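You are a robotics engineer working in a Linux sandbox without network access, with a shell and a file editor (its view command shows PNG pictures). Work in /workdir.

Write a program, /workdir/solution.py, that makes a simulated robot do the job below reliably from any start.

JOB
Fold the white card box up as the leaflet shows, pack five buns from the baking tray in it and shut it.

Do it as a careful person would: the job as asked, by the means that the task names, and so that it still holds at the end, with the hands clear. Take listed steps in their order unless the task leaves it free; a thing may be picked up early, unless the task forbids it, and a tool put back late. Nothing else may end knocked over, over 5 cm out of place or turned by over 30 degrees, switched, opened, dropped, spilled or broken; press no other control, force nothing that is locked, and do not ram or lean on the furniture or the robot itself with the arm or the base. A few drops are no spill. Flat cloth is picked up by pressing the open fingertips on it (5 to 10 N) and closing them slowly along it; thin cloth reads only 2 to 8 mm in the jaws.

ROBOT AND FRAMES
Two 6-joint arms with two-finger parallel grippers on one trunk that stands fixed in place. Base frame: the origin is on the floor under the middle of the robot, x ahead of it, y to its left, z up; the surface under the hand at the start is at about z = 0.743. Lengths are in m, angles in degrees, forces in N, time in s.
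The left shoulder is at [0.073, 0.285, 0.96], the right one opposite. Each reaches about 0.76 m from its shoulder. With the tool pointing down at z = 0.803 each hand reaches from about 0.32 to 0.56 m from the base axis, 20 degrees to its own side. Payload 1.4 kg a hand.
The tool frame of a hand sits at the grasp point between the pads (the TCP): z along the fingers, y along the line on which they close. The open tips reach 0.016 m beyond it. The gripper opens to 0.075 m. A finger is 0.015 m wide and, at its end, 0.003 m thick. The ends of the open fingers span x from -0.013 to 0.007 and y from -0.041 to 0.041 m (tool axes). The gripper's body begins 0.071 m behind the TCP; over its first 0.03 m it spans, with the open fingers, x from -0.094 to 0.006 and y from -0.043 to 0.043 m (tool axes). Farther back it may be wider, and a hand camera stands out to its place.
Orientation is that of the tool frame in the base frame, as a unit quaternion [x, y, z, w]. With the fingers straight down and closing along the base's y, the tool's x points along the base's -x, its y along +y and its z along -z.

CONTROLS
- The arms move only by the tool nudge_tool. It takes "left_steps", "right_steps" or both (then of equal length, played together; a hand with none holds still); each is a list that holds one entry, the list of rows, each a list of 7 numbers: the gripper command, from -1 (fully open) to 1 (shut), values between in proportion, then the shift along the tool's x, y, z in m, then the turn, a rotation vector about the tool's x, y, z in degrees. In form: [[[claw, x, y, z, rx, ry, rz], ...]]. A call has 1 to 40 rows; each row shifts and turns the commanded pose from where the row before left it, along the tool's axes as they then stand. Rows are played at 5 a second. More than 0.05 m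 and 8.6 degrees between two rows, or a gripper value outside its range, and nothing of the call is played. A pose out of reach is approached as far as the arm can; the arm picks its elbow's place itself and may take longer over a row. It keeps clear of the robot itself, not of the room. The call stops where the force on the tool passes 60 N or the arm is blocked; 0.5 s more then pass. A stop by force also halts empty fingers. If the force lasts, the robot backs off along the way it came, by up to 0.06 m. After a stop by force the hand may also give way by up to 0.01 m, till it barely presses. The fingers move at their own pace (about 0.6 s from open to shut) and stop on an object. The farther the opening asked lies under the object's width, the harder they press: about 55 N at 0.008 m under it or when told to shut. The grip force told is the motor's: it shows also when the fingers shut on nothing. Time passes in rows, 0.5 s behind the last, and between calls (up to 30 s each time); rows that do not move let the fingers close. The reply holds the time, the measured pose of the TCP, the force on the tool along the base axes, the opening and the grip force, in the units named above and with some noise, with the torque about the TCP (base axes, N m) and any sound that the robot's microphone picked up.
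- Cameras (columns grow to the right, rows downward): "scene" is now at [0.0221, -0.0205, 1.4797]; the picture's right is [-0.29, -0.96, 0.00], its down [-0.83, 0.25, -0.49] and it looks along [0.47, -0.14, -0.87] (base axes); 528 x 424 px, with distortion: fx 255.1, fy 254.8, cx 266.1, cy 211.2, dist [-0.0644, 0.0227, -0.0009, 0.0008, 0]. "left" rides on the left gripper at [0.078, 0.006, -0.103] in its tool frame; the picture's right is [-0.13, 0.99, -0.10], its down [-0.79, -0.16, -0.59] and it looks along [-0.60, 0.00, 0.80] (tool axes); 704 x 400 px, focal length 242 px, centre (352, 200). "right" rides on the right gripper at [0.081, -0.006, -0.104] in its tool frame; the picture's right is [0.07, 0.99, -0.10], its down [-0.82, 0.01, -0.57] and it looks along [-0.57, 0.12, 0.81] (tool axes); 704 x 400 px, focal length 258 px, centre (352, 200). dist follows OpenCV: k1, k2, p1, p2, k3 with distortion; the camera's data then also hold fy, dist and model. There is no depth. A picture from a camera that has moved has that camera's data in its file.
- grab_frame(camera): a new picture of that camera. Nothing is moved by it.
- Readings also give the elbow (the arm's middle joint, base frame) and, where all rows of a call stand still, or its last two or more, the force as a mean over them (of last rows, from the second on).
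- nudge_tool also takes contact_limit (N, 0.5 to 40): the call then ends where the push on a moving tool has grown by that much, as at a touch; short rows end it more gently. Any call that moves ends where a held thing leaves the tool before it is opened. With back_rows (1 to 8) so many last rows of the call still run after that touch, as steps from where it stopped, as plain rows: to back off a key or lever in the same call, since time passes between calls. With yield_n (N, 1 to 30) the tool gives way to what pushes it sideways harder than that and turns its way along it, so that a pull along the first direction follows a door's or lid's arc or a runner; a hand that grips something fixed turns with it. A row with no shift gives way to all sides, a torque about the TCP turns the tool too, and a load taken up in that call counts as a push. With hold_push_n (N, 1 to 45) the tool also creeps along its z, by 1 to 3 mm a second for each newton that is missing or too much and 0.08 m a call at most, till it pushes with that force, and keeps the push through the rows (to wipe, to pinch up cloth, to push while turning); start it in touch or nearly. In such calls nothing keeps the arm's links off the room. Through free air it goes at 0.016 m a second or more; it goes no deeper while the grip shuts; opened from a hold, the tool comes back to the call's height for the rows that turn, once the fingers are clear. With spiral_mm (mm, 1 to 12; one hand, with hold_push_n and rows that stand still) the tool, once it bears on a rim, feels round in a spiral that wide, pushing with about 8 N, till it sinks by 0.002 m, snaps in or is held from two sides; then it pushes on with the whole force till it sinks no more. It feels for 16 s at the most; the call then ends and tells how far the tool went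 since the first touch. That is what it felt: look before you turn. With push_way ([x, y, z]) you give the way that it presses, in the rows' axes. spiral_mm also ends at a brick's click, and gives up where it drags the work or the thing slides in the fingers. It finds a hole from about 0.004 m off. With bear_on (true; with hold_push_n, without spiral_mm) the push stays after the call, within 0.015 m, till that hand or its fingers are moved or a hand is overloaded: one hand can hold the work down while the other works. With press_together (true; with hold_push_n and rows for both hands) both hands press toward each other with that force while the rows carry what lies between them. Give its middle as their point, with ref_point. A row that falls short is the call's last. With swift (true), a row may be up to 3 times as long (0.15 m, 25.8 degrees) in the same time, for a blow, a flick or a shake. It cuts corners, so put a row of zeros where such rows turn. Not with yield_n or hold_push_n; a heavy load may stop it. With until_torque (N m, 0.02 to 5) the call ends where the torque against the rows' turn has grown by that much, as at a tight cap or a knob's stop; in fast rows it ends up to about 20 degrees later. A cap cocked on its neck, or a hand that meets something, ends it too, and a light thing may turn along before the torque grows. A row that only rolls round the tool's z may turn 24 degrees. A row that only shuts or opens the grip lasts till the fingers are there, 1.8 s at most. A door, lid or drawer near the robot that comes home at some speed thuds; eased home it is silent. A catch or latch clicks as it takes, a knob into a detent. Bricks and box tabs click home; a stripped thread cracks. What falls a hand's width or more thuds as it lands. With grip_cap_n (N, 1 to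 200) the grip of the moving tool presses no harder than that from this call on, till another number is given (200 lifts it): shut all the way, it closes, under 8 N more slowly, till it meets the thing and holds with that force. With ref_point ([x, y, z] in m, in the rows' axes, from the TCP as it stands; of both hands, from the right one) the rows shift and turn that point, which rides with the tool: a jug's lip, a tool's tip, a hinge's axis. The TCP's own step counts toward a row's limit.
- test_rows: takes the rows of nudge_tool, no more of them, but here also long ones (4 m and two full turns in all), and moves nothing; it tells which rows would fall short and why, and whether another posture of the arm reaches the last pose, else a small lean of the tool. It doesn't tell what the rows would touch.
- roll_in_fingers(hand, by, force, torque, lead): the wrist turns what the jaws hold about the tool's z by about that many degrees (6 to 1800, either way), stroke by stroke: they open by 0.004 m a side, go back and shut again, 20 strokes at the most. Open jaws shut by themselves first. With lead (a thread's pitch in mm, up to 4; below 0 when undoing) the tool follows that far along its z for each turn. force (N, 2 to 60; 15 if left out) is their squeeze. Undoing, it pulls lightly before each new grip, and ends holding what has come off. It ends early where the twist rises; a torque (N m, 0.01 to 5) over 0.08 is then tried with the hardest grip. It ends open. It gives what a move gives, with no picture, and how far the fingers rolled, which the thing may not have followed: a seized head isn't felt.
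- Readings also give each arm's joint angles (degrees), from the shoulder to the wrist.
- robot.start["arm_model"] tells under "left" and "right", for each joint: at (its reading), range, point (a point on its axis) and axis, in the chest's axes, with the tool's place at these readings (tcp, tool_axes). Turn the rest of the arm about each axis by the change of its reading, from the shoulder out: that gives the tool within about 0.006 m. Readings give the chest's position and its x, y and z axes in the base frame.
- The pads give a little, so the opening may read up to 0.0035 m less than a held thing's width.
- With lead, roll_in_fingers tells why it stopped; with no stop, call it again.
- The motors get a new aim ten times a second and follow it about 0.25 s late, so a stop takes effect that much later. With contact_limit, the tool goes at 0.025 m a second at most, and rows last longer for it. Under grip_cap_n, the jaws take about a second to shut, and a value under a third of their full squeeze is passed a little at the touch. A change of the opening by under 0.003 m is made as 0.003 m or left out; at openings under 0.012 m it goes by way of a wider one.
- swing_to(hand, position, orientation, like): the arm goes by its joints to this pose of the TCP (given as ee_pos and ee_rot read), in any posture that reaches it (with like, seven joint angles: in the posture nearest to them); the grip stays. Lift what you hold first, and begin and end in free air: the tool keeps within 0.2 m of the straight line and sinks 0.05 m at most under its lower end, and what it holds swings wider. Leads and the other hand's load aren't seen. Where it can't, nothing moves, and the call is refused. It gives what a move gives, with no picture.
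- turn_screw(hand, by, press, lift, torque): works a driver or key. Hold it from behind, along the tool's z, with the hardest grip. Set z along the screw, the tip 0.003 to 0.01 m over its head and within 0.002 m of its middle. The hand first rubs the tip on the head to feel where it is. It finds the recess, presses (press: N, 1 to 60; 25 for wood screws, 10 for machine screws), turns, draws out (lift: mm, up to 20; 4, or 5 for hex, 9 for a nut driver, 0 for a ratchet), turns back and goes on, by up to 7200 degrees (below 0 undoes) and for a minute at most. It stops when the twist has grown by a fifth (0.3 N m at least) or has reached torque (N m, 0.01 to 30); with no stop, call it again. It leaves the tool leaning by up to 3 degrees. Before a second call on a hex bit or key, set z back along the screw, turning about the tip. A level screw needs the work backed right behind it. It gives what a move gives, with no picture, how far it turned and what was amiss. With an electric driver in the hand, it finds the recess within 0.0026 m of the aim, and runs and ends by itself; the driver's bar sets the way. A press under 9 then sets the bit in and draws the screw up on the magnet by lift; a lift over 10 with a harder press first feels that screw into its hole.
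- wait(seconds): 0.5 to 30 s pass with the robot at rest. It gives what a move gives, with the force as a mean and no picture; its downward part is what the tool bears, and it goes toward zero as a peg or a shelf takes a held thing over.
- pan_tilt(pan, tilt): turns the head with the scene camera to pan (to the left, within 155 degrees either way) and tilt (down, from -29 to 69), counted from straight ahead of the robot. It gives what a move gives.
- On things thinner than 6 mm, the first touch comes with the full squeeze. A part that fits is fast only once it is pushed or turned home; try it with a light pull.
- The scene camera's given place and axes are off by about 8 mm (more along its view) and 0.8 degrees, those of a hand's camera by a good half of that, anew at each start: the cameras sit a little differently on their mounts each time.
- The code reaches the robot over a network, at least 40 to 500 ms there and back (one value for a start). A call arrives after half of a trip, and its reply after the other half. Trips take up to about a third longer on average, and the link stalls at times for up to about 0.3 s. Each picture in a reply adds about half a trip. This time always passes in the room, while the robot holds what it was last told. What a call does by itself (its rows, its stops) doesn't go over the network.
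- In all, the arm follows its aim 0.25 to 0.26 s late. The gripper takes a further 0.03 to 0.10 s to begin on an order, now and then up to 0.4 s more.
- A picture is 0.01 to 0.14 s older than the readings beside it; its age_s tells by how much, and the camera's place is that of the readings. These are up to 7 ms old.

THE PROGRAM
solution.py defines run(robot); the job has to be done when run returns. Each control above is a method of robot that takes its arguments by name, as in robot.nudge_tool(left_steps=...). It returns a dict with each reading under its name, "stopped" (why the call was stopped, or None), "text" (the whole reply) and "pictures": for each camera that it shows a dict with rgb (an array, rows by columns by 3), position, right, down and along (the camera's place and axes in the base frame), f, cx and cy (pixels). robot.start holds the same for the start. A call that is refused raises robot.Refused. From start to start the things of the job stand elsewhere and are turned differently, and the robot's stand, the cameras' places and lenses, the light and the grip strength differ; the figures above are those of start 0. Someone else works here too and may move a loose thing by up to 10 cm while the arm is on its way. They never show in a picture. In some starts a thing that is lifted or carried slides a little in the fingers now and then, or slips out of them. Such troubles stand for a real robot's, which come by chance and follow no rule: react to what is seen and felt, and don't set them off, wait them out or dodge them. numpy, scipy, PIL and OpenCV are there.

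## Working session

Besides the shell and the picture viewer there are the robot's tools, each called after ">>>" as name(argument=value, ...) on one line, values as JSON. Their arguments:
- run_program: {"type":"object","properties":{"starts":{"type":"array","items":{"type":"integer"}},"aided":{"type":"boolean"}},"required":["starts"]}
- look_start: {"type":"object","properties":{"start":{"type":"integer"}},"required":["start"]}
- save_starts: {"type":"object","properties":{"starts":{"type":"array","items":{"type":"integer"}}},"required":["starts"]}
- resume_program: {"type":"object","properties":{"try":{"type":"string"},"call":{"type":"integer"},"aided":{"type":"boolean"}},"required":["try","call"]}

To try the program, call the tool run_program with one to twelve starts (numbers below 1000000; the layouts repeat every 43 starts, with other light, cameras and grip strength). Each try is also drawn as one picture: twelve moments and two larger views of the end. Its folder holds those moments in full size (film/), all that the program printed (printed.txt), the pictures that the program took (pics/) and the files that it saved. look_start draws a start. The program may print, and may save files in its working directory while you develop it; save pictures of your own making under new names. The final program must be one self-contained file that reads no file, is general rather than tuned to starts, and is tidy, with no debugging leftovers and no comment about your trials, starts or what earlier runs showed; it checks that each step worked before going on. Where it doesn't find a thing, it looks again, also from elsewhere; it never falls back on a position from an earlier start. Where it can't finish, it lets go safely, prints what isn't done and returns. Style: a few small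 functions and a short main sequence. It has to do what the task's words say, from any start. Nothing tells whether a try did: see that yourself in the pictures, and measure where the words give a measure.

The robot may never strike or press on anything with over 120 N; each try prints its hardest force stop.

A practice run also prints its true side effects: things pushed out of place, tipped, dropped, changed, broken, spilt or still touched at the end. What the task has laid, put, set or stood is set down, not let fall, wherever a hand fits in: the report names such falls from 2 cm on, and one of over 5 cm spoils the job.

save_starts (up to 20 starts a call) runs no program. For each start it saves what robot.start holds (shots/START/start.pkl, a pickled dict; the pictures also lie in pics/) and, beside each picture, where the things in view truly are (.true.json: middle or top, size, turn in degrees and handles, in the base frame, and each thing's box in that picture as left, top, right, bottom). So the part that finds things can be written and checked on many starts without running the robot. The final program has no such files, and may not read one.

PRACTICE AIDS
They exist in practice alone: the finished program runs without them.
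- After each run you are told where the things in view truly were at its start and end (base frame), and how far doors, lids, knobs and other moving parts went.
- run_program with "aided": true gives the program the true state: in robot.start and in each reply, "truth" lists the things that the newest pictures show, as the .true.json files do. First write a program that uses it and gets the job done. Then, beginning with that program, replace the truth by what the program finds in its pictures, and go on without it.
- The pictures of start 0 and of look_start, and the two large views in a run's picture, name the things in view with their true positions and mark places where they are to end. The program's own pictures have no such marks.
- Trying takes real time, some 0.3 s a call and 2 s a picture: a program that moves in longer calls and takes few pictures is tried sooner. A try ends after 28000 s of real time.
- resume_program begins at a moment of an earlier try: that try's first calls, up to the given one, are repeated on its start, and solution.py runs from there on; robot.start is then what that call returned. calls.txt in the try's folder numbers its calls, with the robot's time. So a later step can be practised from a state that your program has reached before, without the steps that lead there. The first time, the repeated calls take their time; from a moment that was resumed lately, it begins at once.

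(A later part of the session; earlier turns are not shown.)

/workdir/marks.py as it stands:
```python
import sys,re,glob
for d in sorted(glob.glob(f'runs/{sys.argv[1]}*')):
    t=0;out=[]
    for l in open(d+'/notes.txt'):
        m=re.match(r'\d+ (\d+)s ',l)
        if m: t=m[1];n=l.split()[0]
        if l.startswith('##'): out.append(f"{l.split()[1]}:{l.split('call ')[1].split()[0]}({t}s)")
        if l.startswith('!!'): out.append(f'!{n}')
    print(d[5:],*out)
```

>>> run_program(starts=[0,2,8,9,10,14,18,20,27,28,35,37], aided=true)

```text
start 0: the program ran to its end; ended at 2144 s after 1610 calls; force stops 1, the hardest at 60 N; side effects: none; picture: runs/088_start0/film.png
truly, at the start (base frame, m): white card box middle [0.449, 0.038, 0.744], turned -4.0 degrees; bun middle [0.418, -0.237, 0.759], turned -158.0 degrees; white card box inside top [0.449, 0.04, 0.746], turned -4.0 degrees; bun middle [0.327, -0.416, 0.759], turned 102.0 degrees; bun middle [0.479, -0.296, 0.759], turned 156.0 degrees; bun middle [0.349, -0.343, 0.759], turned -112.0 degrees; bun middle [0.258, -0.351, 0.759], turned -38.0 degrees; baking tray middle [0.371, -0.322, 0.748], turned 125.0 degrees; white card box left side middle [0.333, 0.045, 0.744], turned to 0.0 degrees (shut 90.0, open 0.0); white card box left front ear middle [0.326, -0.077, 0.744], turned to -0.0 degrees (shut 90.0, open 0.0); white card box left back ear middle [0.341, 0.166, 0.744], turned to 0.0 degrees (shut 90.0, open 0.0); white card box front wall middle [0.442, -0.083, 0.744], turned to -0.0 degrees (shut 90.0, open 0.0); white card box wall top middle [0.44, -0.111, 0.744], turned to -0.0 degrees (shut 90.0, open 0.0); white card box inner wall middle [0.438, -0.138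, 0.744], turned to 0.0 degrees (shut 90.0, open 0.0); white card box back wall middle [0.457, 0.159, 0.744], turned to -0.0 degrees (shut 90.0, open 0.0); white card box right side middle [0.565, 0.031, 0.744], turned to 0.0 degrees (shut 90.0, open 0.0)
truly, at the end (base frame, m): white card box middle [0.393, 0.128, 0.744], turned -12.0 degrees; bun middle [0.439, 0.173, 0.758], turned 60.0 degrees; bun middle [0.369, 0.192, 0.758], turned 121.0 degrees; baking tray middle [0.371, -0.323, 0.748], turned 125.0 degrees; white card box left back ear middle [0.35, 0.232, 0.769], turned to 89.5 degrees (shut 90.0, open 0.0); white card box back wall middle [0.413, 0.223, 0.769], turned to 87.9 degrees (shut 90.0, open 0.0); white card box left lid wing middle [0.31, 0.149, 0.771], turned to 93.5 degrees (shut 90.0, open 0.0); white card box left side middle [0.303, 0.147, 0.769], turned to 89.6 degrees (shut 90.0, open 0.0); white card box right back ear middle [0.475, 0.206, 0.769], turned to 89.5 degrees (shut 90.0, open 0.0); white card box lid middle [0.395, 0.134, 0.79], turned to 94.1 degrees (shut 90.0, open 0.0)
truly, parts that move: white card box left side turns from 90 (shut) to 0 (open) degrees: 0 at the start, 0 to 139.9 on the way, 89.6 at the end; white card box left front ear turns from 90 (shut) to 0 (open) degrees: -0 at the start, -10.4 to 140.7 on the way, 89.6 at the end; white card box left back ear turns from 90 (shut) to 0 (open) degrees: 0 at the start, -10.4 to 152.1 on the way, 89.5 at the end; white card box front wall turns from 90 (shut) to 0 (open) degrees: -0 at the start, -1.2 to 92.8 on the way, 89.5 at the end; white card box wall top turns from 90 (shut) to 0 (open) degrees: -0 at the start, -0.1 to 83 on the way, 81.8 at the end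; white card box inner wall turns from 90 (shut) to 0 (open) degrees: 0 at the start, 0 to 137.1 on the way, 97.3 at the end; white card box back wall turns from 90 (shut) to 0 (open) degrees: -0 at the start, -0.7 to 90.5 on the way, 87.9 at the end; white card box right side turns from 90 (shut) to 0 (open) degrees: 0 at the start, 0 to 134.1 on the way, 89.6 at the end
Trying to crease the front: the left arm was stopped on its way.
Trying to lock the front: the tabs did not click home.

start 2: the program ran to its end; ended at 1606 s after 1494 calls; force stops 0; side effects: none; picture: runs/088_start2/film.png
truly, at the start (base frame, m): white card box middle [0.338, 0.261, 0.738], turned 18.0 degrees; bun middle [0.283, -0.158, 0.752], turned -118.0 degrees; white card box inside top [0.338, 0.263, 0.739], turned 18.0 degrees; bun middle [0.338, -0.207, 0.752], turned 149.0 degrees; bun middle [0.46, -0.077, 0.752], turned 33.0 degrees; bun middle [0.383, -0.115, 0.752], turned -21.0 degrees; bun middle [0.409, -0.028, 0.752], turned -152.0 degrees; baking tray middle [0.378, -0.099, 0.741], turned 137.0 degrees; white card box left front ear middle [0.265, 0.11, 0.738], turned to -0.0 degrees (shut 90.0, open 0.0); white card box front wall middle [0.375, 0.146, 0.738], turned to -0.0 degrees (shut 90.0, open 0.0); white card box wall top middle [0.383, 0.119, 0.738], turned to -0.0 degrees (shut 90.0, open 0.0); white card box inner wall middle [0.392, 0.093, 0.738], turned to 0.0 degrees (shut 90.0, open 0.0); white card box left side middle [0.228, 0.226, 0.738], turned to 0.0 degrees (shut 90.0, open 0.0); white card box right front ear middle [0.486, 0.18, 0.738], turned to -0.0 degrees (shut 90.0, open 0.0); white card box right side middle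 [0.449, 0.297, 0.738], turned to 0.0 degrees (shut 90.0, open 0.0); white card box left back ear middle [0.191, 0.342, 0.738], turned to 0.0 degrees (shut 90.0, open 0.0)
truly, at the end (base frame, m): white card box middle [0.344, 0.241, 0.738], turned -23.0 degrees; bun middle [0.283, -0.158, 0.752], turned -118.0 degrees; bun middle [0.338, -0.207, 0.752], turned 149.0 degrees; bun middle [0.46, -0.077, 0.752], turned 33.0 degrees; bun middle [0.383, -0.115, 0.752], turned -21.0 degrees; bun middle [0.409, -0.028, 0.752], turned -152.0 degrees; white card box lid middle [0.435, 0.46, 0.738], turned to -0.0 degrees (shut 90.0, open 0.0); white card box back wall middle [0.39, 0.353, 0.738], turned to 0.0 degrees (shut 90.0, open 0.0); white card box right back ear middle [0.443, 0.302, 0.766], turned to 85.9 degrees (shut 90.0, open 0.0); white card box right lid wing middle [0.534, 0.422, 0.738], turned to 0.1 degrees (shut 90.0, open 0.0); white card box inner wall middle [0.301, 0.139, 0.801], turned to 76.8 degrees (shut 90.0, open 0.0); white card box right side middle [0.432, 0.204, 0.762], turned to 80.8 degrees (shut 90.0, open 0.0); white card box front wall middle [0.301, 0.139, 0.758], turned to 55.9 degrees (shut 90.0, open 0.0); white card box wall top middle [0.295, 0.125, 0.781], turned to 1.5 degrees (shut 90.0, open 0.0); white card box right front ear middle [0.368, 0.125, 0.767], turned to 82.2 degrees (shut 90.0, open 0.0)
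truly, parts that move: white card box left front ear turns from 90 (shut) to 0 (open) degrees: -0 at the start, -0.4 to 140.3 on the way, 81.7 at the end; white card box front wall turns from 90 (shut) to 0 (open) degrees: -0 at the start, -3.4 to 97.7 on the way, 55.9 at the end; white card box wall top turns from 90 (shut) to 0 (open) degrees: -0 at the start, -8.4 to 14.4 on the way, 1.5 at the end; white card box inner wall turns from 90 (shut) to 0 (open) degrees: 0 at the start, 0 to 135.9 on the way, 76.8 at the end; white card box left side turns from 90 (shut) to 0 (open) degrees: 0 at the start, 0 to 125.2 on the way, 68.1 at the end; white card box right front ear turns from 90 (shut) to 0 (open) degrees: -0 at the start, -5.9 to 141 on the way, 82.2 at the end; white card box right side turns from 90 (shut) to 0 (open) degrees: 0 at the start, 0 to 137.4 on the way, 80.8 at the end; white card box left back ear turns from 90 (shut) to 0 (open) degrees: 0 at the start, -0.5 to 151.7 on the way, 86.6 at the end
Trying to lock the front: the tabs did not click home.
Trying to lock the front: the tabs did not click home.
Trying to lock the front: the tabs did not click home.

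start 8: the program ran to its end; ended at 1093 s after 733 calls; force stops 2, the hardest at 86 N; side effects: none; picture: runs/088_start8/film.png
truly, at the start (base frame, m): white card box middle [0.441, 0.195, 0.743], turned 11.0 degrees; bun middle [0.519, -0.124, 0.759], turned -74.0 degrees; white card box inside top [0.44, 0.196, 0.744], turned 11.0 degrees; bun middle [0.367, -0.158, 0.759], turned 98.0 degrees; bun middle [0.461, -0.17, 0.759], turned 111.0 degrees; bun middle [0.408, -0.231, 0.759], turned -46.0 degrees; bun middle [0.565, -0.178, 0.759], turned 106.0 degrees; white card box left front ear middle [0.35, 0.052, 0.743], turned to -0.0 degrees (shut 90.0, open 0.0); white card box left side middle [0.327, 0.173, 0.743], turned to 0.0 degrees (shut 90.0, open 0.0); white card box front wall middle [0.463, 0.075, 0.743], turned to -0.0 degrees (shut 90.0, open 0.0); white card box wall top middle [0.469, 0.048, 0.743], turned to -0.0 degrees (shut 90.0, open 0.0); white card box inner wall middle [0.474, 0.021, 0.743], turned to 0.0 degrees (shut 90.0, open 0.0); white card box left back ear middle [0.304, 0.291, 0.743], turned to 0.0 degrees (shut 90.0, open 0.0); white card box back wall middle [0.418, 0.314, 0.743], turned to -0.0 degrees (shut 90.0, open 0.0); baking tray middle [0.467, -0.178, 0.746], turned 107.0 degrees; white card box right front ear middle [0.578, 0.096, 0.743], turned to -0.0 degrees (shut 90.0, open 0.0)
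truly, at the end (base frame, m): white card box middle [0.395, 0.209, 0.743], turned -21.0 degrees; white card box inside top [0.396, 0.21, 0.744], turned -21.0 degrees; bun middle [0.367, -0.158, 0.759], turned 98.0 degrees; bun middle [0.461, -0.17, 0.759], turned 111.0 degrees; bun middle [0.408, -0.231, 0.759], turned -46.0 degrees; bun middle [0.565, -0.178, 0.759], turned 106.0 degrees; white card box left lid wing middle [0.383, 0.471, 0.743], turned to 0.3 degrees (shut 90.0, open 0.0); white card box left back ear middle [0.366, 0.321, 0.771], turned to 86.7 degrees (shut 90.0, open 0.0); white card box lid middle [0.481, 0.43, 0.743], turned to 0.0 degrees (shut 90.0, open 0.0); white card box left side middle [0.307, 0.243, 0.767], turned to 82.3 degrees (shut 90.0, open 0.0); white card box back wall middle [0.439, 0.322, 0.743], turned to -0.0 degrees (shut 90.0, open 0.0); white card box lid flap middle [0.521, 0.534, 0.743], turned to 0.1 degrees (shut 90.0, open 0.0); white card box right back ear middle [0.494, 0.272, 0.772], turned to 86.7 degrees (shut 90.0, open 0.0); white card box right lid wing middle [0.581, 0.395, 0.743], turned to 0.2 degrees (shut 90.0, open 0.0); white card box right side middle [0.485, 0.174, 0.767], turned to 79.2 degrees (shut 90.0, open 0.0); baking tray middle [0.467, -0.178, 0.746], turned 107.0 degrees
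truly, parts that move: white card box left front ear turns from 90 (shut) to 0 (open) degrees: -0 at the start, -13.1 to 142.4 on the way, 82.8 at the end; white card box left side turns from 90 (shut) to 0 (open) degrees: 0 at the start, 0 to 140.7 on the way, 82.3 at the end; white card box front wall turns from 90 (shut) to 0 (open) degrees: -0 at the start, -8.6 to 92.5 on the way, 53.1 at the end; white card box wall top turns from 90 (shut) to 0 (open) degrees: -0 at the start, -0.2 to 23.7 on the way, 15.4 at the end; white card box inner wall turns from 90 (shut) to 0 (open) degrees: 0 at the start, 0 to 136.9 on the way, 78.1 at the end; white card box left back ear turns from 90 (shut) to 0 (open) degrees: 0 at the start, -13 to 151.4 on the way, 86.7 at the end; white card box back wall turns from 90 (shut) to 0 (open) degrees: -0 at the start, -1.4 to 1.9 on the way, -0 at the end; white card box right front ear turns from 90 (shut) to 0 (open) degrees: -0 at the start, -3.5 to 141.5 on the way, 82 at the end
Trying to fold the ears: the right front ear would not fold.
Trying to crease the front: the left arm was stopped on its way.
Trying to lock the front: the right arm was stopped on its way.

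start 9: the program ran to its end; ended at 1955 s after 1304 calls; force stops 0; side effects: none; picture: runs/088_start9/film.png
truly, at the start (base frame, m): white card box middle [0.345, 0.06, 0.748], turned 8.0 degrees; bun middle [0.412, -0.223, 0.764], turned 169.0 degrees; white card box inside top [0.345, 0.062, 0.749], turned 8.0 degrees; bun middle [0.418, -0.314, 0.764], turned 125.0 degrees; bun middle [0.236, -0.291, 0.764], turned 11.0 degrees; bun middle [0.313, -0.252, 0.764], turned 65.0 degrees; bun middle [0.248, -0.2, 0.764], turned -1.0 degrees; white card box left side middle [0.23, 0.045, 0.748], turned to 0.0 degrees (shut 90.0, open 0.0); white card box left front ear middle [0.247, -0.077, 0.748], turned to -0.0 degrees (shut 90.0, open 0.0); white card box front wall middle [0.361, -0.06, 0.748], turned to -0.0 degrees (shut 90.0, open 0.0); white card box wall top middle [0.365, -0.088, 0.748], turned to -0.0 degrees (shut 90.0, open 0.0); white card box inner wall middle [0.369, -0.115, 0.748], turned to 0.0 degrees (shut 90.0, open 0.0); white card box left back ear middle [0.215, 0.164, 0.748], turned to 0.0 degrees (shut 90.0, open 0.0); white card box back wall middle [0.329, 0.18, 0.748], turned to -0.0 degrees (shut 90.0, open 0.0); baking tray middle [0.32, -0.26, 0.751], turned 81.0 degrees; white card box right side middle [0.461, 0.075, 0.748], turned to 0.0 degrees (shut 90.0, open 0.0)
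truly, at the end (base frame, m): white card box middle [0.392, 0.126, 0.748], turned -9.0 degrees; bun middle [0.412, -0.223, 0.764], turned 169.0 degrees; white card box inside top [0.393, 0.128, 0.749], turned -9.0 degrees; bun middle [0.418, -0.314, 0.764], turned 125.0 degrees; white card box lid flap middle [0.438, 0.414, 0.899], turned to 46.0 degrees (shut 90.0, open 0.0); white card box lid middle [0.426, 0.336, 0.828], turned to -0.7 degrees (shut 90.0, open 0.0); baking tray middle [0.32, -0.26, 0.751], turned 81.0 degrees; white card box right lid wing middle [0.511, 0.314, 0.845], turned to 87.1 degrees (shut 90.0, open 0.0); white card box left back ear middle [0.344, 0.229, 0.773], turned to 87.9 degrees (shut 90.0, open 0.0); white card box back wall middle [0.411, 0.242, 0.762], turned to 35.1 degrees (shut 90.0, open 0.0); white card box right back ear middle [0.471, 0.209, 0.773], turned to 87.4 degrees (shut 90.0, open 0.0)
truly, parts that move: white card box left side turns from 90 (shut) to 0 (open) degrees: 0 at the start, 0 to 139 on the way, 89.3 at the end; white card box left front ear turns from 90 (shut) to 0 (open) degrees: -0 at the start, -9.3 to 142.1 on the way, 89.6 at the end; white card box front wall turns from 90 (shut) to 0 (open) degrees: -0 at the start, -2.1 to 90.9 on the way, 89.4 at the end; white card box wall top turns from 90 (shut) to 0 (open) degrees: -0 at the start, -0.1 to 86.8 on the way, 85.4 at the end; white card box inner wall turns from 90 (shut) to 0 (open) degrees: 0 at the start, 0 to 127.5 on the way, 93.7 at the end; white card box left back ear turns from 90 (shut) to 0 (open) degrees: 0 at the start, -9.3 to 151.6 on the way, 87.9 at the end; white card box back wall turns from 90 (shut) to 0 (open) degrees: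 -0 at the start, -0.5 to 88.6 on the way, 35.1 at the end; white card box right side turns from 90 (shut) to 0 (open) degrees: 0 at the start, 0 to 136.7 on the way, 88.9 at the end
Trying to lock the front: the tabs did not click home.
Trying to fold the wings and the flap: the left arm was stopped on its way.
Trying to pack the buns: the right arm has no room for its work.

start 10: the program ran to its end; ended at 1601 s after 1415 calls; force stops 0; side effects: none; picture: runs/088_start10/film.png
truly, at the start (base frame, m): white card box middle [0.42, 0.288, 0.738], turned -35.0 degrees; bun middle [0.377, -0.019, 0.754], turned -151.0 degrees; white card box inside top [0.421, 0.289, 0.74], turned -35.0 degrees; bun middle [0.362, -0.192, 0.754], turned 58.0 degrees; bun middle [0.397, -0.1, 0.754], turned -61.0 degrees; bun middle [0.439, -0.182, 0.754], turned -171.0 degrees; bun middle [0.456, -0.014, 0.754], turned -25.0 degrees; baking tray middle [0.405, -0.091, 0.742], turned 0.0 degrees; white card box inner wall middle [0.318, 0.144, 0.738], turned to 0.0 degrees (shut 90.0, open 0.0); white card box wall top middle [0.334, 0.166, 0.738], turned to -0.0 degrees (shut 90.0, open 0.0); white card box front wall middle [0.35, 0.189, 0.738], turned to -0.0 degrees (shut 90.0, open 0.0); white card box left front ear middle [0.255, 0.255, 0.738], turned to -0.0 degrees (shut 90.0, open 0.0); white card box right front ear middle [0.444, 0.121, 0.738], turned to -0.0 degrees (shut 90.0, open 0.0); white card box left side middle [0.325, 0.355, 0.738], turned to 0.0 degrees (shut 90.0, open 0.0); white card box right side middle [0.515, 0.221, 0.738], turned to 0.0 degrees (shut 90.0, open 0.0); white card box back wall middle [0.49, 0.387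, 0.738], turned to -0.0 degrees (shut 90.0, open 0.0)
truly, at the end (base frame, m): white card box middle [0.436, 0.158, 0.738], turned 1.0 degrees; bun middle [0.377, -0.019, 0.754], turned -151.0 degrees; bun middle [0.362, -0.192, 0.754], turned 58.0 degrees; bun middle [0.397, -0.1, 0.754], turned -61.0 degrees; bun middle [0.439, -0.182, 0.754], turned -171.0 degrees; bun middle [0.456, -0.014, 0.754], turned -25.0 degrees; white card box left side middle [0.338, 0.157, 0.762], turned to 73.4 degrees (shut 90.0, open 0.0)
truly, parts that move: white card box inner wall turns from 90 (shut) to 0 (open) degrees: 0 at the start, 0 to 147.6 on the way, 68.4 at the end; white card box wall top turns from 90 (shut) to 0 (open) degrees: -0 at the start, -0.3 to 75.7 on the way, 33.8 at the end; white card box front wall turns from 90 (shut) to 0 (open) degrees: -0 at the start, -3.2 to 94.4 on the way, 53.2 at the end; white card box left front ear turns from 90 (shut) to 0 (open) degrees: -0 at the start, -0.3 to 140.5 on the way, 81.8 at the end; white card box right front ear turns from 90 (shut) to 0 (open) degrees: -0 at the start, -3.4 to 140.8 on the way, 82.2 at the end; white card box left side turns from 90 (shut) to 0 (open) degrees: 0 at the start, 0 to 130.7 on the way, 73.4 at the end; white card box right side turns from 90 (shut) to 0 (open) degrees: 0 at the start, 0 to 135.9 on the way, 79.7 at the end; white card box back wall turns from 90 (shut) to 0 (open) degrees: -0 at the start, -2 to 0.7 on the way, -0 at the end
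Trying to lock the front: the tabs did not click home.
Trying to raise the back wall: the box did not come along.
Trying to raise the back wall: the box is not to be seen.

start 14: the program ran to its end; ended at 229 s after 200 calls; force stops 0; side effects: none; picture: runs/088_start14/film.png
truly, at the start (base frame, m): white card box middle [0.291, 0.188, 0.741], turned -2.0 degrees; bun middle [0.249, -0.287, 0.756], turned 77.0 degrees; white card box inside top [0.291, 0.19, 0.743], turned -2.0 degrees; bun middle [0.328, -0.231, 0.756], turned -49.0 degrees; bun middle [0.33, -0.138, 0.756], turned 80.0 degrees; bun middle [0.419, -0.149, 0.756], turned 74.0 degrees; bun middle [0.35, -0.293, 0.756], turned 60.0 degrees; white card box wall top middle [0.287, 0.039, 0.741], turned to -0.0 degrees (shut 90.0, open 0.0); white card box inner wall middle [0.286, 0.012, 0.741], turned to 0.0 degrees (shut 90.0, open 0.0); white card box front wall middle [0.288, 0.067, 0.741], turned to -0.0 degrees (shut 90.0, open 0.0); baking tray middle [0.335, -0.219, 0.744], turned 157.0 degrees; white card box left front ear middle [0.172, 0.069, 0.741], turned to -0.0 degrees (shut 90.0, open 0.0); white card box right front ear middle [0.404, 0.062, 0.741], turned to -0.0 degrees (shut 90.0, open 0.0); white card box left side middle [0.175, 0.192, 0.741], turned to 0.0 degrees (shut 90.0, open 0.0); white card box right side middle [0.408, 0.185, 0.741], turned to 0.0 degrees (shut 90.0, open 0.0); white card box back wall middle [0.295, 0.309, 0.741], turned to -0.0 degrees (shut 90.0, open 0.0)
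truly, at the end (base frame, m): white card box middle [0.368, 0.232, 0.741], turned 2.0 degrees; bun middle [0.249, -0.287, 0.756], turned 77.0 degrees; white card box inside top [0.368, 0.233, 0.743], turned 2.0 degrees; bun middle [0.328, -0.231, 0.756], turned -49.0 degrees; bun middle [0.33, -0.138, 0.756], turned 80.0 degrees; bun middle [0.419, -0.149, 0.756], turned 74.0 degrees; bun middle [0.35, -0.293, 0.756], turned 60.0 degrees; white card box left lid wing middle [0.254, 0.468, 0.741], turned to 0.0 degrees (shut 90.0, open 0.0); white card box lid middle [0.36, 0.469, 0.741], turned to 0.0 degrees (shut 90.0, open 0.0); white card box lid flap middle [0.356, 0.58, 0.741], turned to 0.0 degrees (shut 90.0, open 0.0); white card box left back ear middle [0.248, 0.348, 0.741], turned to 0.1 degrees (shut 90.0, open 0.0); white card box back wall middle [0.364, 0.353, 0.741], turned to -0.0 degrees (shut 90.0, open 0.0); white card box right lid wing middle [0.466, 0.476, 0.741], turned to 0.0 degrees (shut 90.0, open 0.0); white card box right back ear middle [0.464, 0.356, 0.764], turned to 0.1 degrees (shut 90.0, open 0.0); white card box left side middle [0.252, 0.228, 0.741], turned to 0.1 degrees (shut 90.0, open 0.0); baking tray middle [0.335, -0.219, 0.744], turned 157.0 degrees
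truly, parts that move: white card box wall top turns from 90 (shut) to 0 (open) degrees: -0 at the start, -0 to -0 on the way, -0 at the end; white card box inner wall turns from 90 (shut) to 0 (open) degrees: 0 at the start, 0 to 0 on the way, -0 at the end; white card box front wall turns from 90 (shut) to 0 (open) degrees: -0 at the start, -0 to 0.1 on the way, 0 at the end; white card box left front ear turns from 90 (shut) to 0 (open) degrees: -0 at the start, -0 to -0 on the way, 0 at the end; white card box right front ear turns from 90 (shut) to 0 (open) degrees: -0 at the start, -0 to -0 on the way, 0 at the end; white card box left side turns from 90 (shut) to 0 (open) degrees: 0 at the start, 0 to 0.1 on the way, 0.1 at the end; white card box right side turns from 90 (shut) to 0 (open) degrees: 0 at the start, 0 to 127.7 on the way, 70.5 at the end; white card box back wall turns from 90 (shut) to 0 (open) degrees: -0 at the start, -0 to 0.1 on the way, -0 at the end
Trying to raise the sides: the left arm has no room for its work.
Trying to raise the sides: the left arm has no room for its work.
Trying to raise the sides: the left arm has no room for its work.

start 18: the program ran to its end; ended at 1505 s after 1213 calls; force stops 0; side effects: none; picture: runs/088_start18/film.png
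truly, at the start (base frame, m): white card box middle [0.494, 0.04, 0.751], turned -24.0 degrees; bun middle [0.521, -0.408, 0.766], turned 149.0 degrees; white card box inside top [0.494, 0.042, 0.753], turned -24.0 degrees; bun middle [0.589, -0.396, 0.766], turned -92.0 degrees; bun middle [0.562, -0.315, 0.766], turned 91.0 degrees; bun middle [0.512, -0.265, 0.766], turned -65.0 degrees; bun middle [0.584, -0.248, 0.766], turned 173.0 degrees; white card box left front ear middle [0.338, -0.024, 0.751], turned to -0.0 degrees (shut 90.0, open 0.0); white card box left side middle [0.388, 0.088, 0.751], turned to 0.0 degrees (shut 90.0, open 0.0); white card box front wall middle [0.444, -0.071, 0.751], turned to -0.0 degrees (shut 90.0, open 0.0); white card box wall top middle [0.433, -0.096, 0.751], turned to -0.0 degrees (shut 90.0, open 0.0); white card box inner wall middle [0.421, -0.121, 0.751], turned to 0.0 degrees (shut 90.0, open 0.0); white card box left back ear middle [0.438, 0.198, 0.751], turned to 0.0 degrees (shut 90.0, open 0.0); white card box back wall middle [0.543, 0.151, 0.751], turned to -0.0 degrees (shut 90.0, open 0.0); white card box right front ear middle [0.549, -0.119, 0.751], turned to -0.0 degrees (shut 90.0, open 0.0); white card box right side middle [0.6, -0.008, 0.751], turned to 0.0 degrees (shut 90.0, open 0.0)
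truly, at the end (base frame, m): white card box middle [0.447, 0.118, 0.751], turned -8.0 degrees; bun middle [0.487, 0.17, 0.765], turned -49.0 degrees; bun middle [0.415, 0.18, 0.765], turned 122.0 degrees; bun middle [0.448, 0.125, 0.765], turned 137.0 degrees; bun middle [0.48, 0.066, 0.765], turned -109.0 degrees; bun middle [0.407, 0.071, 0.765], turned -3.0 degrees; white card box left back ear middle [0.396, 0.219, 0.776], turned to 89.4 degrees (shut 90.0, open 0.0); white card box back wall middle [0.46, 0.215, 0.776], turned to 87.6 degrees (shut 90.0, open 0.0); baking tray middle [0.554, -0.33, 0.754], turned -2.0 degrees; white card box left side middle [0.356, 0.13, 0.776], turned to 89.6 degrees (shut 90.0, open 0.0); white card box right back ear middle [0.523, 0.202, 0.776], turned to 89.4 degrees (shut 90.0, open 0.0)
truly, parts that move: white card box left front ear turns from 90 (shut) to 0 (open) degrees: -0 at the start, -4.2 to 140.8 on the way, 89.6 at the end; white card box left side turns from 90 (shut) to 0 (open) degrees: 0 at the start, 0 to 136.4 on the way, 89.6 at the end; white card box front wall turns from 90 (shut) to 0 (open) degrees: -0 at the start, -2.5 to 93.1 on the way, 89.5 at the end; white card box wall top turns from 90 (shut) to 0 (open) degrees: -0 at the start, -0.1 to 82.5 on the way, 80.9 at the end; white card box inner wall turns from 90 (shut) to 0 (open) degrees: 0 at the start, 0 to 142.7 on the way, 98.1 at the end; white card box left back ear turns from 90 (shut) to 0 (open) degrees: 0 at the start, -4.2 to 150.7 on the way, 89.4 at the end; white card box back wall turns from 90 (shut) to 0 (open) degrees: -0 at the start, -0.7 to 90.5 on the way, 87.6 at the end; white card box right front ear turns from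 90 (shut) to 0 (open) degrees: -0 at the start, -3.1 to 138.9 on the way, 89.6 at the end

start 20: the program ran to its end; ended at 1593 s after 1120 calls; force stops 1, the hardest at 60 N; side effects: none; picture: runs/088_start20/film.png
truly, at the start (base frame, m): white card box middle [0.273, 0.279, 0.732], turned 8.0 degrees; bun middle [0.485, 0.007, 0.747], turned -153.0 degrees; white card box inside top [0.273, 0.28, 0.733], turned 8.0 degrees; bun middle [0.45, -0.18, 0.747], turned 8.0 degrees; bun middle [0.41, -0.018, 0.747], turned 88.0 degrees; bun middle [0.376, -0.167, 0.747], turned -177.0 degrees; bun middle [0.401, -0.105, 0.747], turned -103.0 degrees; baking tray middle [0.427, -0.092, 0.736], turned -9.0 degrees; white card box right front ear middle [0.405, 0.174, 0.732], turned to -0.0 degrees (shut 90.0, open 0.0); white card box front wall middle [0.29, 0.158, 0.732], turned to -0.0 degrees (shut 90.0, open 0.0); white card box wall top middle [0.294, 0.131, 0.732], turned to -0.0 degrees (shut 90.0, open 0.0); white card box inner wall middle [0.298, 0.104, 0.732], turned to 0.0 degrees (shut 90.0, open 0.0); white card box right side middle [0.388, 0.295, 0.732], turned to 0.0 degrees (shut 90.0, open 0.0); white card box left front ear middle [0.176, 0.141, 0.732], turned to -0.0 degrees (shut 90.0, open 0.0); white card box right back ear middle [0.37, 0.415, 0.732], turned to 0.0 degrees (shut 90.0, open 0.0); white card box back wall middle [0.256, 0.399, 0.732], turned to -0.0 degrees (shut 90.0, open 0.0)
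truly, at the end (base frame, m): white card box middle [0.342, 0.236, 0.732], turned -20.0 degrees; bun middle [0.485, 0.007, 0.747], turned -153.0 degrees; white card box inside top [0.342, 0.238, 0.734], turned -20.0 degrees; bun middle [0.45, -0.18, 0.747], turned 8.0 degrees; bun middle [0.41, -0.018, 0.747], turned 88.0 degrees; bun middle [0.376, -0.167, 0.747], turned -177.0 degrees; bun middle [0.401, -0.105, 0.747], turned -103.0 degrees; white card box back wall middle [0.383, 0.35, 0.732], turned to -0.0 degrees (shut 90.0, open 0.0); white card box right back ear middle [0.44, 0.301, 0.762], turned to 87.4 degrees (shut 90.0, open 0.0); white card box left front ear middle [0.243, 0.169, 0.763], turned to 82.4 degrees (shut 90.0, open 0.0); white card box right side middle [0.433, 0.203, 0.756], turned to 77.7 degrees (shut 90.0, open 0.0); white card box inner wall middle [0.304, 0.132, 0.793], turned to 77.0 degrees (shut 90.0, open 0.0); white card box front wall middle [0.304, 0.132, 0.752], turned to 53.3 degrees (shut 90.0, open 0.0); white card box right front ear middle [0.373, 0.121, 0.762], turned to 81.9 degrees (shut 90.0, open 0.0)
truly, parts that move: white card box right front ear turns from 90 (shut) to 0 (open) degrees: -0 at the start, -1.5 to 140.4 on the way, 81.9 at the end; white card box front wall turns from 90 (shut) to 0 (open) degrees: -0 at the start, -2.6 to 93.3 on the way, 53.3 at the end; white card box wall top turns from 90 (shut) to 0 (open) degrees: -0 at the start, -0.2 to 22.1 on the way, 8.5 at the end; white card box inner wall turns from 90 (shut) to 0 (open) degrees: 0 at the start, 0 to 128.9 on the way, 77 at the end; white card box right side turns from 90 (shut) to 0 (open) degrees: 0 at the start, 0 to 135 on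 the way, 77.7 at the end; white card box left front ear turns from 90 (shut) to 0 (open) degrees: -0 at the start, -0 to 141.5 on the way, 82.4 at the end; white card box right back ear turns from 90 (shut) to 0 (open) degrees: 0 at the start, -1.5 to 151.9 on the way, 87.4 at the end; white card box back wall turns from 90 (shut) to 0 (open) degrees: -0 at the start, -0.1 to 0.3 on the way, -0 at the end
Trying to raise the sides: the left arm was stopped on its way.
Trying to lock the front: the tabs did not click home.
Trying to lock the front: the tabs did not click home.

start 27: the program ran to its end; ended at 563 s after 443 calls; force stops 0; side effects: bun box hangs over the edge; picture: runs/088_start27/film.png
truly, at the start (base frame, m): white card box middle [0.477, -0.01, 0.743], turned 2.0 degrees; bun middle [0.469, -0.294, 0.76], turned 42.0 degrees; white card box inside top [0.477, -0.008, 0.745], turned 2.0 degrees; bun middle [0.545, -0.338, 0.76], turned 58.0 degrees; bun middle [0.578, -0.41, 0.76], turned -52.0 degrees; bun middle [0.549, -0.26, 0.76], turned 71.0 degrees; bun middle [0.5, -0.432, 0.76], turned -132.0 degrees; white card box left side middle [0.361, -0.015, 0.743], turned to 0.0 degrees (shut 90.0, open 0.0); white card box left back ear middle [0.356, 0.106, 0.743], turned to 0.0 degrees (shut 90.0, open 0.0); white card box left front ear middle [0.366, -0.137, 0.743], turned to -0.0 degrees (shut 90.0, open 0.0); white card box inner wall middle [0.484, -0.186, 0.743], turned to 0.0 degrees (shut 90.0, open 0.0); baking tray middle [0.525, -0.35, 0.747], turned 4.0 degrees; white card box wall top middle [0.483, -0.159, 0.743], turned to -0.0 degrees (shut 90.0, open 0.0); white card box back wall middle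 [0.472, 0.111, 0.743], turned to -0.0 degrees (shut 90.0, open 0.0); white card box front wall middle [0.482, -0.131, 0.743], turned to -0.0 degrees (shut 90.0, open 0.0); white card box left lid wing middle [0.361, 0.226, 0.743], turned to 0.0 degrees (shut 90.0, open 0.0)
truly, at the end (base frame, m): white card box middle [0.408, 0.227, 0.743], turned -4.0 degrees; bun middle [0.469, -0.294, 0.76], turned 42.0 degrees; white card box inside top [0.408, 0.229, 0.745], turned -4.0 degrees; bun middle [0.545, -0.338, 0.76], turned 58.0 degrees; bun middle [0.578, -0.41, 0.76], turned -52.0 degrees; bun middle [0.549, -0.26, 0.76], turned 71.0 degrees; bun middle [0.5, -0.432, 0.76], turned -132.0 degrees; white card box left back ear middle [0.347, 0.327, 0.772], turned to 87.0 degrees (shut 90.0, open 0.0); white card box lid middle [0.426, 0.464, 0.743], turned to 0.0 degrees (shut 90.0, open 0.0); white card box lid flap middle [0.435, 0.575, 0.743], turned to 0.1 degrees (shut 90.0, open 0.0); white card box back wall middle [0.417, 0.348, 0.743], turned to -0.0 degrees (shut 90.0, open 0.0); white card box right lid wing middle [0.532, 0.459, 0.743], turned to 0.1 degrees (shut 90.0, open 0.0); white card box right back ear middle [0.514, 0.34, 0.767], turned to -1.0 degrees (shut 90.0, open 0.0); baking tray middle [0.525, -0.35, 0.747], turned 4.0 degrees; white card box right side middle [0.504, 0.22, 0.767], turned to 77.5 degrees (shut 90.0, open 0.0)
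truly, parts that move: white card box left side turns from 90 (shut) to 0 (open) degrees: 0 at the start, 0 to 138 on the way, 80.6 at the end; white card box left back ear turns from 90 (shut) to 0 (open) degrees: 0 at the start, -7.8 to 151.9 on the way, 87 at the end; white card box left front ear turns from 90 (shut) to 0 (open) degrees: -0 at the start, -7.8 to 140.7 on the way, 81.7 at the end; white card box inner wall turns from 90 (shut) to 0 (open) degrees: 0 at the start, 0 to 2 on the way, 0.1 at the end; white card box wall top turns from 90 (shut) to 0 (open) degrees: -0 at the start, -0.1 to 1 on the way, -0 at the end; white card box back wall turns from 90 (shut) to 0 (open) degrees: -0 at the start, -0.2 to 0.7 on the way, -0 at the end; white card box front wall turns from 90 (shut) to 0 (open) degrees: -0 at the start, -3.5 to 0.1 on the way, -0 at the end; white card box left lid wing turns from 90 (shut) to 0 (open) degrees: 0 at the start, 0 to 0.1 on the way, 0.1 at the end
Trying to fold the ears: the box is not to be seen.
Trying to fold the ears: the box is not to be seen.
Trying to fold the ears: the box is not to be seen.

start 28: the program ran to its end; ended at 1844 s after 1159 calls; force stops 0; side effects: bun tray was pushed out of place; picture: runs/088_start28/film.png
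truly, at the start (base frame, m): white card box middle [0.538, 0.15, 0.745], turned 36.0 degrees; bun middle [0.583, -0.141, 0.76], turned 67.0 degrees; white card box inside top [0.537, 0.151, 0.747], turned 36.0 degrees; bun middle [0.672, -0.111, 0.76], turned -2.0 degrees; bun middle [0.481, -0.098, 0.76], turned -98.0 degrees; bun middle [0.652, -0.204, 0.76], turned 14.0 degrees; bun middle [0.48, -0.166, 0.76], turned 115.0 degrees; white card box left back ear middle [0.373, 0.179, 0.745], turned to 0.0 degrees (shut 90.0, open 0.0); white card box left lid wing middle [0.31, 0.281, 0.745], turned to 0.0 degrees (shut 90.0, open 0.0); white card box left side middle [0.444, 0.081, 0.745], turned to 0.0 degrees (shut 90.0, open 0.0); white card box back wall middle [0.466, 0.248, 0.745], turned to -0.0 degrees (shut 90.0, open 0.0); white card box lid middle [0.398, 0.341, 0.745], turned to -0.0 degrees (shut 90.0, open 0.0); white card box left front ear middle [0.516, -0.017, 0.745], turned to -0.0 degrees (shut 90.0, open 0.0); white card box lid flap middle [0.332, 0.431, 0.745], turned to -0.0 degrees (shut 90.0, open 0.0); white card box right back ear middle [0.56, 0.316, 0.745], turned to 0.0 degrees (shut 90.0, open 0.0); white card box front wall middle [0.609, 0.052, 0.745], turned to -0.0 degrees (shut 90.0, open 0.0)
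truly, at the end (base frame, m): white card box middle [0.451, 0.049, 0.745], turned -5.0 degrees; bun middle [0.504, 0.108, 0.759], turned 78.0 degrees; white card box inside top [0.451, 0.051, 0.747], turned -5.0 degrees; bun middle [0.419, 0.117, 0.759], turned -151.0 degrees; bun middle [0.463, 0.068, 0.759], turned -46.0 degrees; bun middle [0.5, 0.017, 0.759], turned 86.0 degrees; bun middle [0.421, 0.014, 0.759], turned 128.0 degrees; white card box lid middle [0.468, 0.255, 0.832], turned to -0.4 degrees (shut 90.0, open 0.0); white card box left back ear middle [0.388, 0.149, 0.775], turned to 87.7 degrees (shut 90.0, open 0.0); white card box back wall middle [0.46, 0.164, 0.761], turned to 38.5 degrees (shut 90.0, open 0.0)
truly, parts that move: white card box left back ear turns from 90 (shut) to 0 (open) degrees: 0 at the start, -0.4 to 151.8 on the way, 87.7 at the end; white card box left lid wing turns from 90 (shut) to 0 (open) degrees: 0 at the start, 0 to 163.6 on the way, 92.7 at the end; white card box left side turns from 90 (shut) to 0 (open) degrees: 0 at the start, 0 to 134.4 on the way, 76.5 at the end; white card box back wall turns from 90 (shut) to 0 (open) degrees: -0 at the start, -0.2 to 91 on the way, 38.5 at the end; white card box lid turns from 90 (shut) to 0 (open) degrees: -0 at the start, -1.3 to 12.2 on the way, -0.4 at the end; white card box left front ear turns from 90 (shut) to 0 (open) degrees: -0 at the start, -0.5 to 142.7 on the way, 71.7 at the end; white card box lid flap turns from 90 (shut) to 0 (open) degrees: -0 at the start, -0 to 89.2 on the way, 45.2 at the end; white card box right back ear turns from 90 (shut) to 0 (open) degrees: 0 at the start, -3.4 to 151.1 on the way, 87.3 at the end
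Trying to crease the front: the box is not to be seen.

start 35: the program ran to its end; ended at 2260 s after 1669 calls; force stops 0; side effects: none; picture: runs/088_start35/film.png
truly, at the start (base frame, m): white card box middle [0.476, 0.144, 0.743], turned -10.0 degrees; bun middle [0.498, -0.304, 0.758], turned -15.0 degrees; white card box inside top [0.477, 0.146, 0.744], turned -10.0 degrees; bun middle [0.654, -0.202, 0.758], turned 157.0 degrees; bun middle [0.536, -0.195, 0.758], turned -74.0 degrees; bun middle [0.464, -0.238, 0.758], turned -139.0 degrees; bun middle [0.606, -0.141, 0.758], turned 14.0 degrees; white card box left front ear middle [0.34, 0.044, 0.743], turned to -0.0 degrees (shut 90.0, open 0.0); white card box left side middle [0.362, 0.165, 0.743], turned to 0.0 degrees (shut 90.0, open 0.0); baking tray middle [0.551, -0.214, 0.747], turned -57.0 degrees; white card box front wall middle [0.455, 0.025, 0.743], turned to -0.0 degrees (shut 90.0, open 0.0); white card box wall top middle [0.45, -0.003, 0.743], turned to -0.0 degrees (shut 90.0, open 0.0); white card box inner wall middle [0.445, -0.03, 0.743], turned to 0.0 degrees (shut 90.0, open 0.0); white card box left back ear middle [0.384, 0.283, 0.743], turned to 0.0 degrees (shut 90.0, open 0.0); white card box back wall middle [0.498, 0.263, 0.743], turned to -0.0 degrees (shut 90.0, open 0.0); white card box right front ear middle [0.569, 0.003, 0.743], turned to -0.0 degrees (shut 90.0, open 0.0)
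truly, at the end (base frame, m): white card box middle [0.403, 0.141, 0.743], turned -9.0 degrees; bun middle [0.448, 0.191, 0.757], turned -120.0 degrees; bun middle [0.374, 0.199, 0.757], turned -47.0 degrees; bun middle [0.406, 0.151, 0.757], turned -6.0 degrees; bun middle [0.439, 0.093, 0.757], turned 86.0 degrees; bun middle [0.364, 0.098, 0.757], turned -129.0 degrees; white card box left back ear middle [0.354, 0.243, 0.768], turned to 89.9 degrees (shut 90.0, open 0.0); white card box back wall middle [0.418, 0.236, 0.767], turned to 90.4 degrees (shut 90.0, open 0.0); white card box left lid wing middle [0.319, 0.155, 0.773], turned to 95.1 degrees (shut 90.0, open 0.0); white card box left side middle [0.313, 0.155, 0.767], turned to 89.5 degrees (shut 90.0, open 0.0); white card box right back ear middle [0.481, 0.221, 0.768], turned to 92.9 degrees (shut 90.0, open 0.0); white card box lid middle [0.404, 0.145, 0.792], turned to 89.5 degrees (shut 90.0, open 0.0)
truly, parts that move: white card box left front ear turns from 90 (shut) to 0 (open) degrees: -0 at the start, -12.2 to 140.4 on the way, 89.6 at the end; white card box left side turns from 90 (shut) to 0 (open) degrees: 0 at the start, 0 to 140.4 on the way, 89.5 at the end; white card box front wall turns from 90 (shut) to 0 (open) degrees: -0 at the start, -5 to 92.7 on the way, 89.5 at the end; white card box wall top turns from 90 (shut) to 0 (open) degrees: -0 at the start, -0.1 to 83.8 on the way, 81.5 at the end; white card box inner wall turns from 90 (shut) to 0 (open) degrees: 0 at the start, 0 to 124.3 on the way, 97.5 at the end; white card box left back ear turns from 90 (shut) to 0 (open) degrees: 0 at the start, -12.2 to 152.2 on the way, 89.9 at the end; white card box back wall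 turns from 90 (shut) to 0 (open) degrees: -0 at the start, -0.8 to 90.9 on the way, 90.4 at the end; white card box right front ear turns from 90 (shut) to 0 (open) degrees: -0 at the start, -6.4 to 141.2 on the way, 89.6 at the end
Trying to lock the front: the tabs did not click home.

start 37: the program ran to its end; ended at 930 s after 655 calls; force stops 2, the hardest at 60 N; side effects: none; picture: runs/088_start37/film.png
truly, at the start (base frame, m): white card box middle [0.503, 0.263, 0.732], turned 18.0 degrees; bun middle [0.595, -0.169, 0.746], turned -44.0 degrees; white card box inside top [0.503, 0.265, 0.733], turned 18.0 degrees; bun middle [0.635, -0.246, 0.746], turned 8.0 degrees; bun middle [0.693, -0.196, 0.746], turned 80.0 degrees; bun middle [0.528, -0.106, 0.746], turned -162.0 degrees; bun middle [0.575, -0.05, 0.746], turned 12.0 degrees; white card box left front ear middle [0.431, 0.111, 0.732], turned to -0.0 degrees (shut 90.0, open 0.0); white card box left side middle [0.393, 0.227, 0.732], turned to 0.0 degrees (shut 90.0, open 0.0); white card box front wall middle [0.541, 0.148, 0.732], turned to -0.0 degrees (shut 90.0, open 0.0); white card box wall top middle [0.549, 0.121, 0.732], turned to -0.0 degrees (shut 90.0, open 0.0); white card box inner wall middle [0.558, 0.095, 0.732], turned to 0.0 degrees (shut 90.0, open 0.0); white card box left back ear middle [0.356, 0.342, 0.732], turned to 0.0 degrees (shut 90.0, open 0.0); baking tray middle [0.598, -0.149, 0.735], turned 42.0 degrees; white card box back wall middle [0.466, 0.378, 0.732], turned to -0.0 degrees (shut 90.0, open 0.0)
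truly, at the end (base frame, m): white card box middle [0.401, 0.2, 0.732], turned -20.0 degrees; bun middle [0.595, -0.169, 0.746], turned -44.0 degrees; white card box inside top [0.401, 0.202, 0.733], turned -20.0 degrees; bun middle [0.635, -0.246, 0.746], turned 8.0 degrees; bun middle [0.693, -0.196, 0.746], turned 80.0 degrees; bun middle [0.528, -0.106, 0.746], turned -162.0 degrees; white card box left lid wing middle [0.382, 0.462, 0.732], turned to 0.4 degrees (shut 90.0, open 0.0); white card box left back ear middle [0.372, 0.311, 0.757], turned to 86.6 degrees (shut 90.0, open 0.0); white card box lid middle [0.481, 0.423, 0.732], turned to -0.0 degrees (shut 90.0, open 0.0); white card box left side middle [0.314, 0.231, 0.756], turned to 88.8 degrees (shut 90.0, open 0.0); white card box back wall middle [0.442, 0.314, 0.732], turned to 0.0 degrees (shut 90.0, open 0.0); white card box lid flap middle [0.519, 0.528, 0.732], turned to 0.0 degrees (shut 90.0, open 0.0); white card box right back ear middle [0.494, 0.267, 0.757], turned to 87.3 degrees (shut 90.0, open 0.0); white card box right lid wing middle [0.582, 0.391, 0.732], turned to 0.3 degrees (shut 90.0, open 0.0)
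truly, parts that move: white card box left front ear turns from 90 (shut) to 0 (open) degrees: -0 at the start, -12.6 to 141.8 on the way, 89.6 at the end; white card box left side turns from 90 (shut) to 0 (open) degrees: 0 at the start, 0 to 140.6 on the way, 88.8 at the end; white card box front wall turns from 90 (shut) to 0 (open) degrees: -0 at the start, -3.1 to 91.2 on the way, 89.5 at the end; white card box wall top turns from 90 (shut) to 0 (open) degrees: -0 at the start, -0.1 to 82.5 on the way, 81.3 at the end; white card box inner wall turns from 90 (shut) to 0 (open) degrees: 0 at the start, 0 to 133.9 on the way, 97.8 at the end; white card box left back ear turns from 90 (shut) to 0 (open) degrees: 0 at the start, -12.6 to 151.1 on the way, 86.6 at the end; white card box back wall turns from 90 (shut) to 0 (open) degrees: -0 at the start, -0.6 to 0.6 on the way, 0 at the end; white card box left lid wing turns from 90 (shut) to 0 (open) degrees: 0 at the start, 0 to 0.4 on the way, 0.4 at the end
Trying to raise the sides: the left arm was stopped on its way.
Trying to crease the front: the left arm was stopped on its way.
Trying to lock the front: the right arm has no room for its work.
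```

```bash
cd /workdir; python3 marks.py 088; grep -h '!!\|stays_down' runs/088_*/notes.txt | cut -c1-170
```

```text
088_start0 0:36(46s) 1:47(69s) 2:302(385s) 3:313(405s) 4:375(560s) !518 5:560(790s) !823 6:914(1203s) 7:1323(1706s) 8:1379(1785s) 9:1517(2055s) 10:1608(2140s)
088_start10 0:6(8s) 1:17(29s) 2:270(304s) 3:281(323s) 4:343(462s) 5:560(689s) !823 6:1112(1246s) 7:1358(1520s) !1366 !1400
088_start14 0:21(21s) 1:32(42s) !137 !162 !184
088_start18 0:21(26s) 1:32(47s) 2:294(349s) 3:305(368s) 4:368(512s) 5:533(684s) 6:629(790s) 7:926(1112s) 8:982(1182s) 9:1120(1428s) 10:1211(1502s)
088_start2 0:51(51s) 1:62(72s) 2:435(472s) 3:446(490s) 4:508(633s) 5:660(792s) !923 !1201 !1479
088_start20 0:51(66s) 1:62(90s) !154 2:324(468s) 3:337(499s) 4:399(660s) 5:564(880s) !827 !1105
088_start27 0:51(64s) 1:62(85s) 2:301(346s) 3:312(363s) !357 !391 !428
088_start28 0:21(27s) 1:32(52s) 2:231(326s) 3:242(348s) 4:305(509s) !441 5:528(801s) 6:528(801s) 7:763(1124s) 8:819(1212s) 9:1066(1742s) 10:1157(1840s)
088_start35 0:51(61s) 1:62(84s) 2:307(407s) 3:318(428s) 4:380(579s) 5:566(813s) !829 6:1026(1354s) 7:1382(1812s) 8:1438(1892s) 9:1576(2168s) 10:1667(2256s)
088_start37 0:21(27s) 1:32(50s) !206 2:294(389s) 3:305(409s) 4:367(563s) !489 5:564(811s) !638
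088_start8 0:21(25s) 1:32(47s) 2:284(352s) 3:295(371s) !411 4:488(802s) !597 5:665(1002s) !717
088_start9 0:36(52s) 1:47(77s) 2:269(400s) 3:280(423s) 4:351(612s) 5:503(820s) !768 6:915(1372s) !1148 7:1229(1836s) 8:1285(1924s) !1288
!! FAILED the left arm was stopped on its way ['crease_the_front:1059', 'crease:749', 'lever:726', 'go:280', 'fail:158']
!! FAILED the tabs did not click home ['lock_the_front:1071']
    stays_down 0.94
!! FAILED the tabs did not click home ['lock_the_front:1071']
!! FAILED the box did not come along ['raise_the_back_wall:1084', 'slide:778']
!! FAILED the box is not to be seen ['raise_the_back_wall:1084', 'slide:776', 'look:579']
!! FAILED the left arm has no room for its work ['raise_the_sides:1032', 'crease:749', 'lever:726', 'go:273', 'fail:158']
!! FAILED the left arm has no room for its work ['raise_the_sides:1032', 'crease:749', 'lever:726', 'go:273', 'fail:158']
!! FAILED the left arm has no room for its work ['raise_the_sides:1032', 'crease:749', 'lever:726', 'go:273', 'fail:158']
    stays_down 0.9
!! FAILED the tabs did not click home ['lock_the_front:1071']
!! FAILED the tabs did not click home ['lock_the_front:1071']
!! FAILED the tabs did not click home ['lock_the_front:1071']
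!! FAILED the left arm was stopped on its way ['raise_the_sides:1029', 'crease:749', 'lever:728', 'go:280', 'fail:158']
!! FAILED the tabs did not click home ['lock_the_front:1071']
!! FAILED the tabs did not click home ['lock_the_front:1071']
!! FAILED the box is not to be seen ['fold_the_ears:1050', 'look:579']
!! FAILED the box is not to be seen ['fold_the_ears:1050', 'look:579']
!! FAILED the box is not to be seen ['fold_the_ears:1050', 'look:579']
!! FAILED the box is not to be seen ['crease_the_front:1059', 'crease:750', 'look:579']
    stays_down 0.99
!! FAILED the tabs did not click home ['lock_the_front:1071']
    stays_down 0.77
!! FAILED the left arm was stopped on its way ['raise_the_sides:1032', 'crease:749', 'lever:728', 'go:280', 'fail:158']
!! FAILED the left arm was stopped on its way ['crease_the_front:1059', 'crease:749', 'lever:728', 'go:280', 'fail:158']
!! FAILED the right arm has no room for its work ['lock_the_front:1067', 'park:691', 'go:273', 'fail:158']
!! FAILED the right front ear would not fold ['fold_the_ears:1052', 'fold_ear:814']
!! FAILED the left arm was stopped on its way ['crease_the_front:1059', 'crease:749', 'lever:728', 'go:280', 'fail:158']
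!! FAILED the right arm was stopped on its way ['lock_the_front:1066', 'roll_front:830', 'go:280', 'fail:158']
!! FAILED the tabs did not click home ['lock_the_front:1071']
!! FAILED the left arm was stopped on its way ['fold_the_wings_and_the_flap:1080', 'crease:749', 'lever:734', 'go:280', 'fail:158']
!! FAILED the right arm has no room for its work ['pack_the_buns:1111', 'move_bun:982', 'take_bun:963', 'go:273', 'fail:158']
```

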